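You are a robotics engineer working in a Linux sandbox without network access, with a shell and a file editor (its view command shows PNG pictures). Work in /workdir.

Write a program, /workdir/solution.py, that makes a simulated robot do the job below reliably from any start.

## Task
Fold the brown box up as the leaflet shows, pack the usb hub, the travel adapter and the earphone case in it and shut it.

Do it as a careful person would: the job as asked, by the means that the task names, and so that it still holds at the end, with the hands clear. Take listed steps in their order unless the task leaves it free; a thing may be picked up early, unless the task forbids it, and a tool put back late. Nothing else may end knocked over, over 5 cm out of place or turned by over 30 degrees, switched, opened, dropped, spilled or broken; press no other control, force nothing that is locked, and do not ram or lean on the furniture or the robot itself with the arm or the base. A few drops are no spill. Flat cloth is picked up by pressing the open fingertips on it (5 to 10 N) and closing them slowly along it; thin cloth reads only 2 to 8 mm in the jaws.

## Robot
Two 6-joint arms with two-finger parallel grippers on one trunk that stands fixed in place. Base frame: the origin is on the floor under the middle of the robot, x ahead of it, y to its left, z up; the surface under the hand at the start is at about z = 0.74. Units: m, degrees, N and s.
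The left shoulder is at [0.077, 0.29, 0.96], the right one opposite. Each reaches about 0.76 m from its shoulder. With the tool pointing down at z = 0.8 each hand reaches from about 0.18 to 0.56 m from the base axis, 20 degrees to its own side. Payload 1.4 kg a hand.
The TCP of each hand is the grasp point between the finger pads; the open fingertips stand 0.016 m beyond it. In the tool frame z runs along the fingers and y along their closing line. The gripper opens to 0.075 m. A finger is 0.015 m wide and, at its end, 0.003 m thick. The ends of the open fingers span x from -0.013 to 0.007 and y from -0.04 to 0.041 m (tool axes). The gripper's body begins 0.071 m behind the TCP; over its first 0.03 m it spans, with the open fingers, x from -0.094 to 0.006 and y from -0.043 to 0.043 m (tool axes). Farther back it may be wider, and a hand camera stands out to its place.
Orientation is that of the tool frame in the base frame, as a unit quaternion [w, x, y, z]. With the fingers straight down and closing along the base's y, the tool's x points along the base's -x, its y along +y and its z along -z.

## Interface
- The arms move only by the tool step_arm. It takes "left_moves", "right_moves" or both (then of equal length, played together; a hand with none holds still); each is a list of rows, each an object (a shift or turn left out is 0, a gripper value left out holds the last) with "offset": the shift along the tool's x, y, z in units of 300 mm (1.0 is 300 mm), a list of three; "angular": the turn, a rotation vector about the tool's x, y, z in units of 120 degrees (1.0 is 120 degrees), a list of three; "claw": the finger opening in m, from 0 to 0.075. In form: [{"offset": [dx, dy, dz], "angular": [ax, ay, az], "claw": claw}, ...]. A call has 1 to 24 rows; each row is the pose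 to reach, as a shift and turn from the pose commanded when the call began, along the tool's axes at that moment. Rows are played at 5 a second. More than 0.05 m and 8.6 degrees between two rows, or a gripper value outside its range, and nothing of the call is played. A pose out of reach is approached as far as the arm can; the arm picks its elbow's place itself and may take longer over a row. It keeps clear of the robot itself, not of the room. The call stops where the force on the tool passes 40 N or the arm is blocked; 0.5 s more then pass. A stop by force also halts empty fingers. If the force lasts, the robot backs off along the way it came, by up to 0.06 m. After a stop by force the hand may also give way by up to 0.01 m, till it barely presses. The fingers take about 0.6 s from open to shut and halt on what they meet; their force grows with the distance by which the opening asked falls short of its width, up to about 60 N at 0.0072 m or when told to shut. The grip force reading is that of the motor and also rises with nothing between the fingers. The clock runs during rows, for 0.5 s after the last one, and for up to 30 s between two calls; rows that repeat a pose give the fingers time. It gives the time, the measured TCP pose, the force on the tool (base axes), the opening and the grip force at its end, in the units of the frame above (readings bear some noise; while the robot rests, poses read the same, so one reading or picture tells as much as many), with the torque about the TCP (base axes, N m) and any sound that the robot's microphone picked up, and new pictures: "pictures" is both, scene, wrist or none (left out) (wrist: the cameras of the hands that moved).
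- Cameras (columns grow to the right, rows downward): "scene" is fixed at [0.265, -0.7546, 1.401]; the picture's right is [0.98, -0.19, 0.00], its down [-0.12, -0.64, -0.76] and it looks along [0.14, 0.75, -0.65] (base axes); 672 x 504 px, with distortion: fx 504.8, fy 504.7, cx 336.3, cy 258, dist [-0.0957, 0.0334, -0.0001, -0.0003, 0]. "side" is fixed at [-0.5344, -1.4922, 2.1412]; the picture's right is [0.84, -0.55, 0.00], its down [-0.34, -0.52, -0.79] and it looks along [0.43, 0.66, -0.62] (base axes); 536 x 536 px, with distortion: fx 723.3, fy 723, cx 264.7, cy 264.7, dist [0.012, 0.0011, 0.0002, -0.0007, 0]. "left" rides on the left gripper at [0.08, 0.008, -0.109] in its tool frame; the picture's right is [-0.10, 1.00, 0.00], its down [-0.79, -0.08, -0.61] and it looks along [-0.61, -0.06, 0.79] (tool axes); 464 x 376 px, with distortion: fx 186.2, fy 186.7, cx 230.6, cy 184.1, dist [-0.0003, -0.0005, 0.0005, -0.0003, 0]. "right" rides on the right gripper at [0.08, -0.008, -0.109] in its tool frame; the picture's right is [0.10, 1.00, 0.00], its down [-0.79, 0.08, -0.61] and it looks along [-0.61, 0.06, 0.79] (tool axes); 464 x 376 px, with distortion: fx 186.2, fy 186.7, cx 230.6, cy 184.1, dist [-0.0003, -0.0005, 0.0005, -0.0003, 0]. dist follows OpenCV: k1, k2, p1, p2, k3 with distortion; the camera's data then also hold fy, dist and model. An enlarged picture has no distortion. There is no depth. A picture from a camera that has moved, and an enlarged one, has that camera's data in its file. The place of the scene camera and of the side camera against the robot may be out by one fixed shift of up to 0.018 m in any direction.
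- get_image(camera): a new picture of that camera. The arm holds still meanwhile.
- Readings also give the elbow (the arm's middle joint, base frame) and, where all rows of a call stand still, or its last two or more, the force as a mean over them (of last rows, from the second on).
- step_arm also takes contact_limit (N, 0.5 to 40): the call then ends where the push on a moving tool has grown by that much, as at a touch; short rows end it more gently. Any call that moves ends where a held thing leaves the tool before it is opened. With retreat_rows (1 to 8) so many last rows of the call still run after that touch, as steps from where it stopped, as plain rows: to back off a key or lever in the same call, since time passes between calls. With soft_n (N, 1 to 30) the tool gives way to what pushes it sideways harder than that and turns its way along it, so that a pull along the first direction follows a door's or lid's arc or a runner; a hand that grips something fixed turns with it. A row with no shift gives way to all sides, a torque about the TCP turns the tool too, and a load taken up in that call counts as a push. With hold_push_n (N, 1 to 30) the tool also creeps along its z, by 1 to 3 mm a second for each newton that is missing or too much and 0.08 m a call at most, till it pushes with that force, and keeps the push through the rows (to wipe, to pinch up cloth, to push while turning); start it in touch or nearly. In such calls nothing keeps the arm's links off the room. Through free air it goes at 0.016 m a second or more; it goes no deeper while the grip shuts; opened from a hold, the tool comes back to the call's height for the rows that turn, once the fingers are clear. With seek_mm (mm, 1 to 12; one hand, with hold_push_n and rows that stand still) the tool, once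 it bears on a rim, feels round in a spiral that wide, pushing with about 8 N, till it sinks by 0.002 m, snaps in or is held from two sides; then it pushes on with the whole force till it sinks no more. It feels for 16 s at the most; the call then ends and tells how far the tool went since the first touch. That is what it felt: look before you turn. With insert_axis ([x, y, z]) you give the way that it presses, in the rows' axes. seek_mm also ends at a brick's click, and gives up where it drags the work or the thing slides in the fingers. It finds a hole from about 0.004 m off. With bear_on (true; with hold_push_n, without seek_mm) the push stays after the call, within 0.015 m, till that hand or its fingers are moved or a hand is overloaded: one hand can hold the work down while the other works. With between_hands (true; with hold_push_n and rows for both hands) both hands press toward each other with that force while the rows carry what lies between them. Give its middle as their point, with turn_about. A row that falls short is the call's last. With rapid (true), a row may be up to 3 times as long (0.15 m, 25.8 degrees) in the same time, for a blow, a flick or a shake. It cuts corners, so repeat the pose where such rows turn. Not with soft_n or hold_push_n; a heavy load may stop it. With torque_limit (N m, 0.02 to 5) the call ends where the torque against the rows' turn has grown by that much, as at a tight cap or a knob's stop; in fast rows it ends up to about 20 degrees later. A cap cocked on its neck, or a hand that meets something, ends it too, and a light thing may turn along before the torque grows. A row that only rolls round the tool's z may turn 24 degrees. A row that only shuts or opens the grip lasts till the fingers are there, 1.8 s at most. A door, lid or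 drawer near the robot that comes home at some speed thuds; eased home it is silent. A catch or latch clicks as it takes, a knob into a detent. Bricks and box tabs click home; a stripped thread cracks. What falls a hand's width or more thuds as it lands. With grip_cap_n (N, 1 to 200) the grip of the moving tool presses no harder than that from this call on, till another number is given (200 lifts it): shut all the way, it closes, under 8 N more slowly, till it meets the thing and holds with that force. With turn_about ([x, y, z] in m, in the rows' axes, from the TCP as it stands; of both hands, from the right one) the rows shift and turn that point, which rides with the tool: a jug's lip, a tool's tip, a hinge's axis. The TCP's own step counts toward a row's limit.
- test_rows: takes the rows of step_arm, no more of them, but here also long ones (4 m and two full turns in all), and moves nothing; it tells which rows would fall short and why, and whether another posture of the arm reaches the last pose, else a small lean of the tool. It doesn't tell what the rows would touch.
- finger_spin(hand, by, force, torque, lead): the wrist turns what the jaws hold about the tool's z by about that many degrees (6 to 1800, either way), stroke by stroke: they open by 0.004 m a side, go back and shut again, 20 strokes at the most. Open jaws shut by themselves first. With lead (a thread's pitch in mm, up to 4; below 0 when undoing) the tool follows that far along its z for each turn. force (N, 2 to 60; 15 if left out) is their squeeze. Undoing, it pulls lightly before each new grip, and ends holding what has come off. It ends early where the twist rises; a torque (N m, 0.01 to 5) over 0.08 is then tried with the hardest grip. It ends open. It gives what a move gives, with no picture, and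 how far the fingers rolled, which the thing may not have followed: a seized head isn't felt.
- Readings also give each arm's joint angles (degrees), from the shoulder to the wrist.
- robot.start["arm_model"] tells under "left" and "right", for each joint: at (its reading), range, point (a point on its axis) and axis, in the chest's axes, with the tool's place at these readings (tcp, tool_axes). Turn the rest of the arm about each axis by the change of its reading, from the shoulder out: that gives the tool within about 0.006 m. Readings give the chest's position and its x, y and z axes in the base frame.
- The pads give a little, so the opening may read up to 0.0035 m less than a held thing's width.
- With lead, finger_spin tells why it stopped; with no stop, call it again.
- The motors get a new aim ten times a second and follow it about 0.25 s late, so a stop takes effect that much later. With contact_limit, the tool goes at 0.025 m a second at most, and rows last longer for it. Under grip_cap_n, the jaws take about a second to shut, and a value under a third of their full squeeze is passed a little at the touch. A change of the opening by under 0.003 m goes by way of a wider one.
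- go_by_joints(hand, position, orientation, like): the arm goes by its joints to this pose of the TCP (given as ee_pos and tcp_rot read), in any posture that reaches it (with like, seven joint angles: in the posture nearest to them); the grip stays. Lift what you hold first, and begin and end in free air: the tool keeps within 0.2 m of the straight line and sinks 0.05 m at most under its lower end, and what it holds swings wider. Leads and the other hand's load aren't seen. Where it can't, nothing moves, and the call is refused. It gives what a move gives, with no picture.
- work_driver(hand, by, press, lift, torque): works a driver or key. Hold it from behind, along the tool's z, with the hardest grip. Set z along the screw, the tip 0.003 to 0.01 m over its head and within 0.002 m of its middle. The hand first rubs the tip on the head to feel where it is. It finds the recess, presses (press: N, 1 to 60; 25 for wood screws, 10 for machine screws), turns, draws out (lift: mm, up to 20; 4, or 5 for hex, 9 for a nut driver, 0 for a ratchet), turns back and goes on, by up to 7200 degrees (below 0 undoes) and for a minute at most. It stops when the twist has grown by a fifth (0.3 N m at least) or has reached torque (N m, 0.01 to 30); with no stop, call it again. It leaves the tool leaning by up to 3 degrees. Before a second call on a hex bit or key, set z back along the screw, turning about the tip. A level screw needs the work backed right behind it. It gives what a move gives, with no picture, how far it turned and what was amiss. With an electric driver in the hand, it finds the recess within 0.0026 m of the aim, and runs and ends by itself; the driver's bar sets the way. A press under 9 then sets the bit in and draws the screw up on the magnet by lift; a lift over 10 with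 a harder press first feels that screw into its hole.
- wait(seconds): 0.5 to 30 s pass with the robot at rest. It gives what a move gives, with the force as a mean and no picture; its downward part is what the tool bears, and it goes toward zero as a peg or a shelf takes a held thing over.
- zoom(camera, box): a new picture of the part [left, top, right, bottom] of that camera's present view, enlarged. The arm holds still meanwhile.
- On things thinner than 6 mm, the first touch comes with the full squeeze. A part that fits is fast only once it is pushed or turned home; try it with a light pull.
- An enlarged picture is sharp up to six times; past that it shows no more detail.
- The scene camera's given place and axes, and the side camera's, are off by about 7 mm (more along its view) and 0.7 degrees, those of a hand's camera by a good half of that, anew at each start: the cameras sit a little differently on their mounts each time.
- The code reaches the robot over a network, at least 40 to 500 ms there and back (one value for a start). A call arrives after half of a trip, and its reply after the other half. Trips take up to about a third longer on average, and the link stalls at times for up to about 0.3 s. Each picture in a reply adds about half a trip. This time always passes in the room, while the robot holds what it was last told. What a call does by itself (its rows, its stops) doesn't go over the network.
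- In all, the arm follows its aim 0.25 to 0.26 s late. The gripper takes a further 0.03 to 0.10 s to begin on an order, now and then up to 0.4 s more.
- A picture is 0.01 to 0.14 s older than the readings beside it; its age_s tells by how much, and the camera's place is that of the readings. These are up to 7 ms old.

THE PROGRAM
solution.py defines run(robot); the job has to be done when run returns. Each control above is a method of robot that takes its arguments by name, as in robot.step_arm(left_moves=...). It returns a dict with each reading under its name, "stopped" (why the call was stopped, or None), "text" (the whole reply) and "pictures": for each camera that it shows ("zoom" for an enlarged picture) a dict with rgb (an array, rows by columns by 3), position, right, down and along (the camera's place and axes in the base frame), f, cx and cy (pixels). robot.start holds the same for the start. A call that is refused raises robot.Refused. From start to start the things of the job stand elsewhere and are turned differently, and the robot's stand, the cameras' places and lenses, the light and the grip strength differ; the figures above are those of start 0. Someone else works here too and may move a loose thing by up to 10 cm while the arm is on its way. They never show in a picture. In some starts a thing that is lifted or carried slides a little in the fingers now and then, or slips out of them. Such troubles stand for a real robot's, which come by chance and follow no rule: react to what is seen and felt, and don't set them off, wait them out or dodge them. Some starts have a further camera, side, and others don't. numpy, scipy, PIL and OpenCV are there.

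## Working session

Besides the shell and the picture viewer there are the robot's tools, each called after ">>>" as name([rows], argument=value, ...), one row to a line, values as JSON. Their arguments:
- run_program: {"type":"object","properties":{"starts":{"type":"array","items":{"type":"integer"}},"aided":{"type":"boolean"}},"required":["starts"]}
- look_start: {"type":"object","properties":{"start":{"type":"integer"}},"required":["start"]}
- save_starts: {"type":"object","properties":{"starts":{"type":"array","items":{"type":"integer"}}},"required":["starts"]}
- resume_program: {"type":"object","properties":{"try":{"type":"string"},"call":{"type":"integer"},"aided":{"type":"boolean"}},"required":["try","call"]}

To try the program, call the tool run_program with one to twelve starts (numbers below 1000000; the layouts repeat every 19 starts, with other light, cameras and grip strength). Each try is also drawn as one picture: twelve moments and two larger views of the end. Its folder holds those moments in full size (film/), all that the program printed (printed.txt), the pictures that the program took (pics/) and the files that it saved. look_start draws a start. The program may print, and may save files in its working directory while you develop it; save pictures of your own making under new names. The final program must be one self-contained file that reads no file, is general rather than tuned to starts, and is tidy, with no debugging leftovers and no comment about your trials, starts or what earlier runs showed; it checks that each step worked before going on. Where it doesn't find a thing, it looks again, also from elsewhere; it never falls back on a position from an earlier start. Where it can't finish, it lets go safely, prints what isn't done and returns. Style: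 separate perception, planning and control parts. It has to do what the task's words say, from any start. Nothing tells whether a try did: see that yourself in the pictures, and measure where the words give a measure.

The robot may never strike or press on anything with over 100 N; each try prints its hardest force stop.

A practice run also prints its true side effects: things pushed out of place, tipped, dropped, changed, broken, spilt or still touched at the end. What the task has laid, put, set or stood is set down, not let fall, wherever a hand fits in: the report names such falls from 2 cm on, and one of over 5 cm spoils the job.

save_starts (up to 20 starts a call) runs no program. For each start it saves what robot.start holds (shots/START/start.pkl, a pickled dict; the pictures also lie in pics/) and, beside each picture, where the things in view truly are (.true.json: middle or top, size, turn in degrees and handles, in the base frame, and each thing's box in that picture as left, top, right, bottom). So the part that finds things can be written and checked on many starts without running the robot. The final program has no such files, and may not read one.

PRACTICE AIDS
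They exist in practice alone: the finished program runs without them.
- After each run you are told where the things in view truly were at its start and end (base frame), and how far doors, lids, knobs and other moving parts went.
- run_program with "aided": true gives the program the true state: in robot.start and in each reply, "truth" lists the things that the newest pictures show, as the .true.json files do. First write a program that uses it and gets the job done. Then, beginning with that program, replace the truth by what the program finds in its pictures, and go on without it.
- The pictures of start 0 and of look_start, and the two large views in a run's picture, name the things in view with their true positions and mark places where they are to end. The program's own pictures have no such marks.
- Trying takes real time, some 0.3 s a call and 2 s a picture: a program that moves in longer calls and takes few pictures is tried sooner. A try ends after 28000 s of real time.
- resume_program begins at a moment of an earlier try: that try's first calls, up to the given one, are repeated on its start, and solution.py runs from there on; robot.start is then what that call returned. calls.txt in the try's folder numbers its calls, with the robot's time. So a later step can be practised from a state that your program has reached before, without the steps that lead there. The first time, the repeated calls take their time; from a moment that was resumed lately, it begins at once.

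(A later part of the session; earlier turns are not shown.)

View /workdir/pics/last.png

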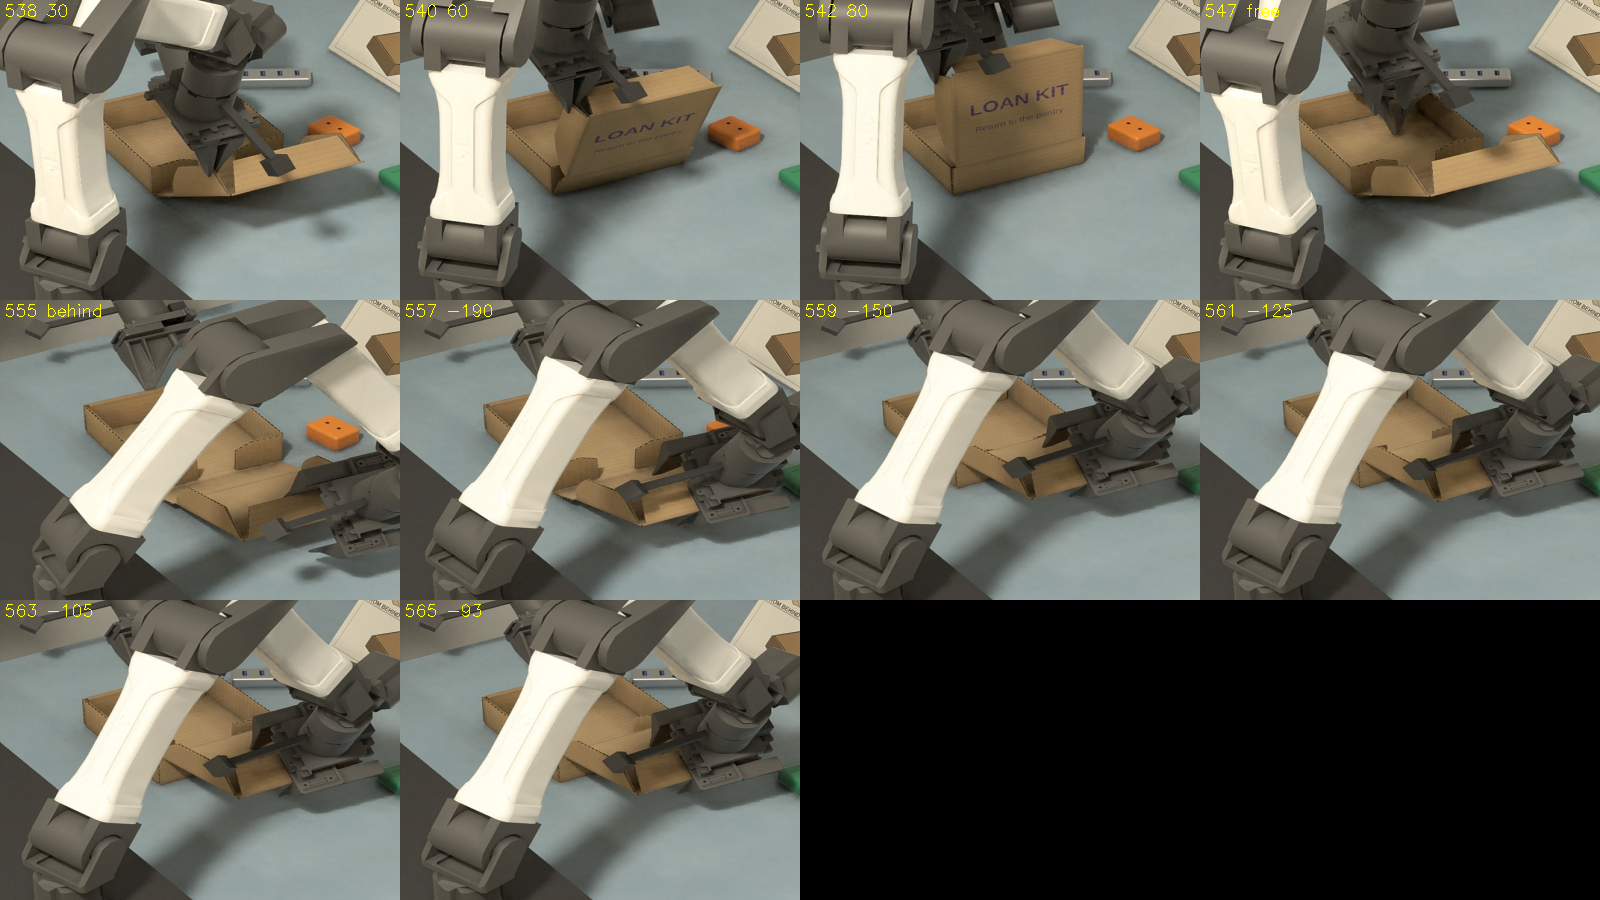

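```bash
cd /workdir/dev; wc -l *.py; cat core.py
```

```text
   21 cl1.py
   38 cl2.py
  344 core.py
   91 ctl.py
   75 dbg.py
   22 e1.py
    5 exp.py
  256 fold.py
   41 geo.py
   25 kin.py
   54 lib0.py
   31 mkcal.py
   19 ortho.py
   12 reach.py
   10 t.py
   50 t2.py
   71 vis.py
 1165 total
import re

import cv2
import numpy as np

HANDS = ("left", "right")
TABLE_Z = 0.74
MM = 0.001


# ---------------------------------------------------------------- geometry

def vec(*a):
    return np.array(a, float)


def unit(v):
    v = np.asarray(v, float)
    return v / np.linalg.norm(v)


def cross(a, b):
    return vec(a[1] * b[2] - a[2] * b[1], a[2] * b[0] - a[0] * b[2], a[0] * b[1] - a[1] * b[0])


def rot(v):
    """Rotation matrix of a rotation vector."""
    return cv2.Rodrigues(np.asarray(v, float))[0]


def rotvec(R):
    """Rotation vector of a rotation matrix."""
    v = 0.5 * vec(R[2, 1] - R[1, 2], R[0, 2] - R[2, 0], R[1, 0] - R[0, 1])
    s, c = np.linalg.norm(v), 0.5 * (np.trace(R) - 1)
    if s > 1e-6:
        return v * np.arctan2(s, c) / s
    return v if c > 0 else cv2.Rodrigues(R)[0].ravel()


def rx(deg):
    return rot(vec(np.radians(deg), 0, 0))


def ry(deg):
    return rot(vec(0, np.radians(deg), 0))


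def rz(deg):
    return rot(vec(0, 0, np.radians(deg)))


def nearest_rotation(M):
    u, _, v = np.linalg.svd(M)
    return u @ v


def from_quat(q):
    w, x, y, z = unit(q)
    return np.array([[1 - 2 * (y * y + z * z), 2 * (x * y - z * w), 2 * (x * z + y * w)],
                     [2 * (x * y + z * w), 1 - 2 * (x * x + z * z), 2 * (y * z - x * w)],
                     [2 * (x * z - y * w), 2 * (y * z + x * w), 1 - 2 * (x * x + y * y)]])


def to_quat(R):
    v = rotvec(R)
    a = np.linalg.norm(v)
    return [float(np.cos(a / 2))] + (v * 0.5 * np.sinc(a / 2 / np.pi)).tolist()


class Pose:
    """A rigid frame: origin p and axes R."""

    def __init__(self, p, R):
        self.p, self.R = np.asarray(p, float), R

    def __mul__(self, other):
        return Pose(self.p + self.R @ other.p, self.R @ other.R)

    def __call__(self, points):
        return np.asarray(points, float) @ self.R.T + self.p

    def inv(self):
        return Pose(-self.R.T @ self.p, self.R.T)

    def shifted(self, d):
        return Pose(self.p + d, self.R)

    def toward(self, other, t):
        return Pose(self.p + (other.p - self.p) * t, self.R @ rot(rotvec(self.R.T @ other.R) * t))

    def gap(self, other):
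        """Distance and angle (degrees) to another frame."""
        return np.linalg.norm(other.p - self.p), np.degrees(np.linalg.norm(rotvec(self.R.T @ other.R)))


DOWN = np.diag([-1.0, 1.0, -1.0])


# ---------------------------------------------------------------- arm model

JOINTS = [0, 1, 3, 4, 5, 6]
TIP = Pose(vec(0, 0, 0.016), np.eye(3))
LEAST_ELBOW = np.radians(42)
HOME_JOINTS = np.radians([25, 25, 90, 55, 90, 0])


class ArmModel:
    """Kinematics as the motors read them, and as the hand camera shows them to be."""

    # joint zeros, base shift, base tilt, sag, link lengths, camera shift, camera turn
    PRIOR = np.r_[0.02, 0.02, 0.02, 0.10, 0.05, 0.05, [0.02] * 3, [0.02] * 3,
                  0.001, 0.002, 0.006, 0.006, [0.003] * 2, [0.004] * 3, [0.006] * 3]

    def __init__(self, model, chest):
        self.zero = np.radians(np.array(model["at"])[JOINTS])
        self.limits = np.radians(np.array(model["range"])[JOINTS])
        self.points = np.array(model["point"])[JOINTS] + chest
        self.axes = np.array([unit(a) for a in np.array(model["axis"])[JOINTS]])
        self.tool = Pose(np.array(model["tcp"]) + chest, nearest_rotation(np.array(model["tool_axes"]).T))
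        self.errors = np.zeros(len(self.PRIOR))
        self.mount = None

    def chain(self, q):
        """The TCP, and each joint's point and axis."""
        R, t = np.eye(3), np.zeros(3)
        points, axes = [], []
        for a, p, d in zip(self.axes, self.points, q - self.zero):
            points.append(R @ p + t)
            axes.append(R @ a)
            R = R @ rot(a * d)
            t = points[-1] - R @ p
        return Pose(t, R) * self.tool, np.array(points), np.array(axes)

    def read_tcp(self, q):
        return self.chain(q)[0]

    def true_tcp(self, q, errors=None):
        e = self.errors if errors is None else errors
        tcp, points, axes = self.chain(q)
        centres = np.array([(points[1] + points[2]) / 2, (points[2] + points[3]) / 2, points[4],
                            tcp(vec(-0.044, 0, -0.1))])
        weights = vec(13.7, 9.8, 6.9, 8.8)
        q = q + e[:6]
        for j in range(1, 5):
            first = min(j - 1, 3)
            lever = weights[first:] @ (centres[first:] - points[j])
            q[j] += e[11 + j] * (axes[j][1] * lever[0] - axes[j][0] * lever[1])
        tcp, points, _ = self.chain(q)
        p = tcp.p + e[16] * unit(points[2] - points[1]) + e[17] * unit(points[3] - points[2])
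        tilt = rot(e[9:12])
        return Pose(self.points[0] + tilt @ (p - self.points[0]) + e[6:9], tilt @ tcp.R)

    def tip(self, q):
        return self.true_tcp(q) * TIP

    def true_mount(self, errors=None):
        e = self.errors if errors is None else errors
        return Pose(self.mount.p + e[18:21], rot(e[21:24]) @ self.mount.R)

    def camera(self, q, errors=None):
        return self.true_tcp(q, errors) * self.true_mount(errors)

    def solve(self, goal, q, forward=None, margin=0.0):
        """Joint angles near q that bring the fingertips (or another frame) to goal, and what is left over."""
        forward = forward or self.tip
        low, high = self.limits[:, 0] + margin, self.limits[:, 1] - margin
        if margin:
            low[2] = LEAST_ELBOW
        for _ in range(40):
            now = forward(q)
            miss = np.r_[goal.p - now.p, 0.2 * rotvec(goal.R @ now.R.T)]
            if np.linalg.norm(miss) < 2e-5:
                break
            _, points, axes = self.chain(q)
            J = np.vstack([np.cross(axes, now.p - points).T, 0.2 * axes.T])
            step = np.linalg.solve(J.T @ J + 2e-5 * np.eye(6), J.T @ miss)
            q = np.clip(q + step * min(1, 0.3 / np.abs(step).max()), low, high)
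        return q, np.linalg.norm(miss)


# ---------------------------------------------------------------- control

FREE = np.zeros(6)


def wrench(force, lever=(0, 0, 0)):
    """A force that acts at a lever from the middle of the fingertips."""
    return np.r_[force, cross(lever, force)]


class Trouble(Exception):
    """A step did not work."""


class Arms:
    """Moves both arms along paths of true fingertip poses, making up for the joints' friction."""

    LAG_UP = np.radians([0.60, 1.40, 1.10, 1.35, 1.35, 1.02])
    LAG_DOWN = np.radians([0.65, 1.70, 1.25, 1.45, 1.25, 1.02])
    PLAY = np.radians(0.15)
    STIFFNESS = vec(80, 80, 80, 10, 10, 10)

    def __init__(self, robot):
        self.robot, self.reply, self.clicks = robot, robot.start, 0
        chest = np.round(robot.start["chest position"], 3)
        self.model = {h: ArmModel(robot.start["arm_model"][h], chest) for h in HANDS}
        self.command = {h: self.motors(h) for h in HANDS}
        self.goal = dict(self.command)
        self.force = {h: FREE for h in HANDS}

    def motors(self, hand):
        r, m = self.reply, self.model[hand]
        read = Pose(r[hand + "_ee_pos"], from_quat(r[hand + "_tcp_rot"]))
        return m.solve(read, np.radians(np.array(r[hand + "_joint angles"])[JOINTS]), m.read_tcp)[0]

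    def links(self, hand):
        """The joints' angles behind the gears' play."""
        q = self.motors(hand)
        return q - self.PLAY * np.clip((self.command[hand] - q) / (0.6 * self.LAG_UP), -1, 1)

    def tip(self, hand):
        return self.model[hand].tip(self.links(hand))

    def aim(self, hand):
        return self.model[hand].tip(self.goal[hand])

    def width(self, hand):
        return self.reply[hand + "_width"]

    def take(self, reply):
        self.reply = reply
        self.clicks += sum(line.count("click") for line in reply["text"].split("\n") if line.startswith("heard"))
        return reply

    def anchor(self):
        """Make the commanded poses known ones: those at which the hands stand."""
        for _ in range(3):
            stops = []
            for h in HANDS:
                q = self.motors(h)
                tcp = self.model[h].read_tcp(q)
                reply = self.take(self.robot.go_by_joints(hand=h, position=tcp.p.tolist(), orientation=to_quat(tcp.R)))
                self.command[h], self.goal[h], self.force[h] = q, q, FREE
                stops.append(reply["stopped"])
            if not any(stops):
                return

    def strain(self, hand, q, force):
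        """How far the command has to lead the joints for the fingertips to exert this force and torque."""
        tcp, points, axes = self.model[hand].chain(q)
        return (np.cross(axes, tcp(TIP.p) - points) @ force[:3] + axes @ force[3:]) / self.STIFFNESS

    def commands(self, hand, path, forces, touching):
        at = self.goal[hand] if touching else self.links(hand)
        load = self.strain(hand, self.goal[hand], self.force[hand])
        command, out = self.command[hand] - load, []
        for q, force in zip(path, forces):
            moves = np.abs(q - at) > np.radians(0.12)
            lag = np.where(q > at, self.LAG_UP, -self.LAG_DOWN)
            if not out:
                out.append(np.where(moves, at + 0.85 * lag, command) + load)
            command, at = np.where(moves, q + lag, command), np.where(moves, q, at)
            out.append(command + self.strain(hand, q, force))
        return out

    def spaced(self, targets):
        """Rows that lead from the present command through these ones, in steps that the arms accept."""
        rows = [{h: self.command[h] for h in targets[0]}]
        for b in targets:
            a = rows[-1]
            gaps = [self.model[h].read_tcp(a[h]).gap(self.model[h].read_tcp(b[h])) for h in b]
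            n = int(max(max(d / 0.044, t / 7.8) for d, t in gaps)) + 1
            rows += [{h: a[h] + (b[h] - a[h]) * (k + 1) / n for h in b} for k in range(n)]
        return rows[1:]

    def send(self, targets, claw=None, carrying=False, **options):
        """Send joint commands as rows. A stop makes both hands forget their command, so both are set anew."""
        claw, rows = claw or {}, self.spaced(targets)
        while rows:
            part, moves = rows[:24], {}
            for h in part[0]:
                back = self.model[h].read_tcp(self.command[h]).inv()
                steps = [back * self.model[h].read_tcp(row[h]) for row in part]
                moves[h + "_moves"] = [{"offset": (s.p / 0.3).tolist(),
                                        "angular": (np.degrees(rotvec(s.R)) / 120).tolist(),
                                        **({"claw": claw[h]} if h in claw else {})} for s in steps]
            reply = self.take(self.robot.step_arm(**moves, **options))
            self.command.update(part[-1])
            if not reply["stopped"] and "out of reach" not in reply["text"]:
                rows = rows[24:]
                continue
            before, goal, force = dict(self.command), dict(self.goal), dict(self.force)
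            self.anchor()
            if carrying or "left the tool" not in (reply["stopped"] or ""):
                raise Trouble(reply["stopped"] or "a pose is out of reach")
            row = re.search(r"row (\d+)", reply["stopped"] + reply["text"])
            rest = rows[min(int(row[1]) if row else len(part), len(rows)) - 1:]
            rows, self.goal, self.force = self.spaced([{**before, **r} for r in rest]), goal, force

    def play(self, paths, forces, rest=1, touching=(), **options):
        """Run joint paths, one row a point."""
        todo = {h: self.commands(h, path, forces[h], h in touching or self.force[h].any()) for h, path in paths.items()}
        self.send([{h: c[min(i, len(c) - 1)] for h, c in todo.items()}
                   for i in range(max(map(len, todo.values())) + rest)], **options)
        for h in paths:
            self.goal[h], self.force[h] = paths[h][-1], forces[h][-1]

    def follow(self, ways, step=0.02, turn=6.0, **options):
        """Move fingertips through lists of poses, each alone or with the force to exert there.

        The lists of two hands are played in step."""
        ways = {h: [p if isinstance(p, tuple) else (p, FREE) for p in (w if isinstance(w, list) else [w])]
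                for h, w in ways.items()}
        count = max(map(len, ways.values()))
        ways = {h: [(self.aim(h), self.force[h])] + w + [w[-1]] * (count - len(w)) for h, w in ways.items()}
        paths, forces = {h: [self.goal[h]] for h in ways}, {h: [] for h in ways}
        for i in range(count):
            legs = {h: w[i] + w[i + 1] for h, w in ways.items()}
            n = 1 + int(max(max(a.gap(b)[0] / step, a.gap(b)[1] / turn, np.linalg.norm(g - f) / 3)
                            for a, f, b, g in legs.values()))
            for h, (a, f, b, g) in legs.items():
                for t in np.arange(1, n + 1) / n:
                    q, miss = self.model[h].solve(a.toward(b, t), paths[h][-1], margin=0.05)
                    if miss > 0.004:
                        raise Trouble("a pose is out of the %s arm's reach (%d, %s, %s)" % (h, i, miss, np.degrees(q)))
                    paths[h].append(q)
                    forces[h].append(f + (g - f) * t)
        self.play({h: p[1:] for h, p in paths.items()}, forces, **options)

    def settle(self, hand, within=0.0012, tries=3):
        """Take out what friction has left of the last free move."""
        for _ in range(tries):
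            if self.tip(hand).gap(self.aim(hand))[0] < within:
                return
            miss = np.clip(self.goal[hand] - self.links(hand), -0.02, 0.02)
            lag = np.where(miss > 0, self.LAG_UP, -self.LAG_DOWN)
            ahead = self.command[hand] - self.links(hand)
            command = np.where(ahead * np.sign(miss) > 0.6 * np.abs(lag), self.command[hand] + miss,
                               self.goal[hand] + 0.9 * lag)
            command = np.where(np.abs(miss) > np.radians(0.12), command, self.command[hand])
            self.send([{hand: (self.command[hand] + command) / 2}, {hand: command}, {hand: command}])

    def grip(self, hand, width, rows=4, **options):
        self.send([{hand: self.command[hand]}] * rows, claw={hand: width}, **options)
```

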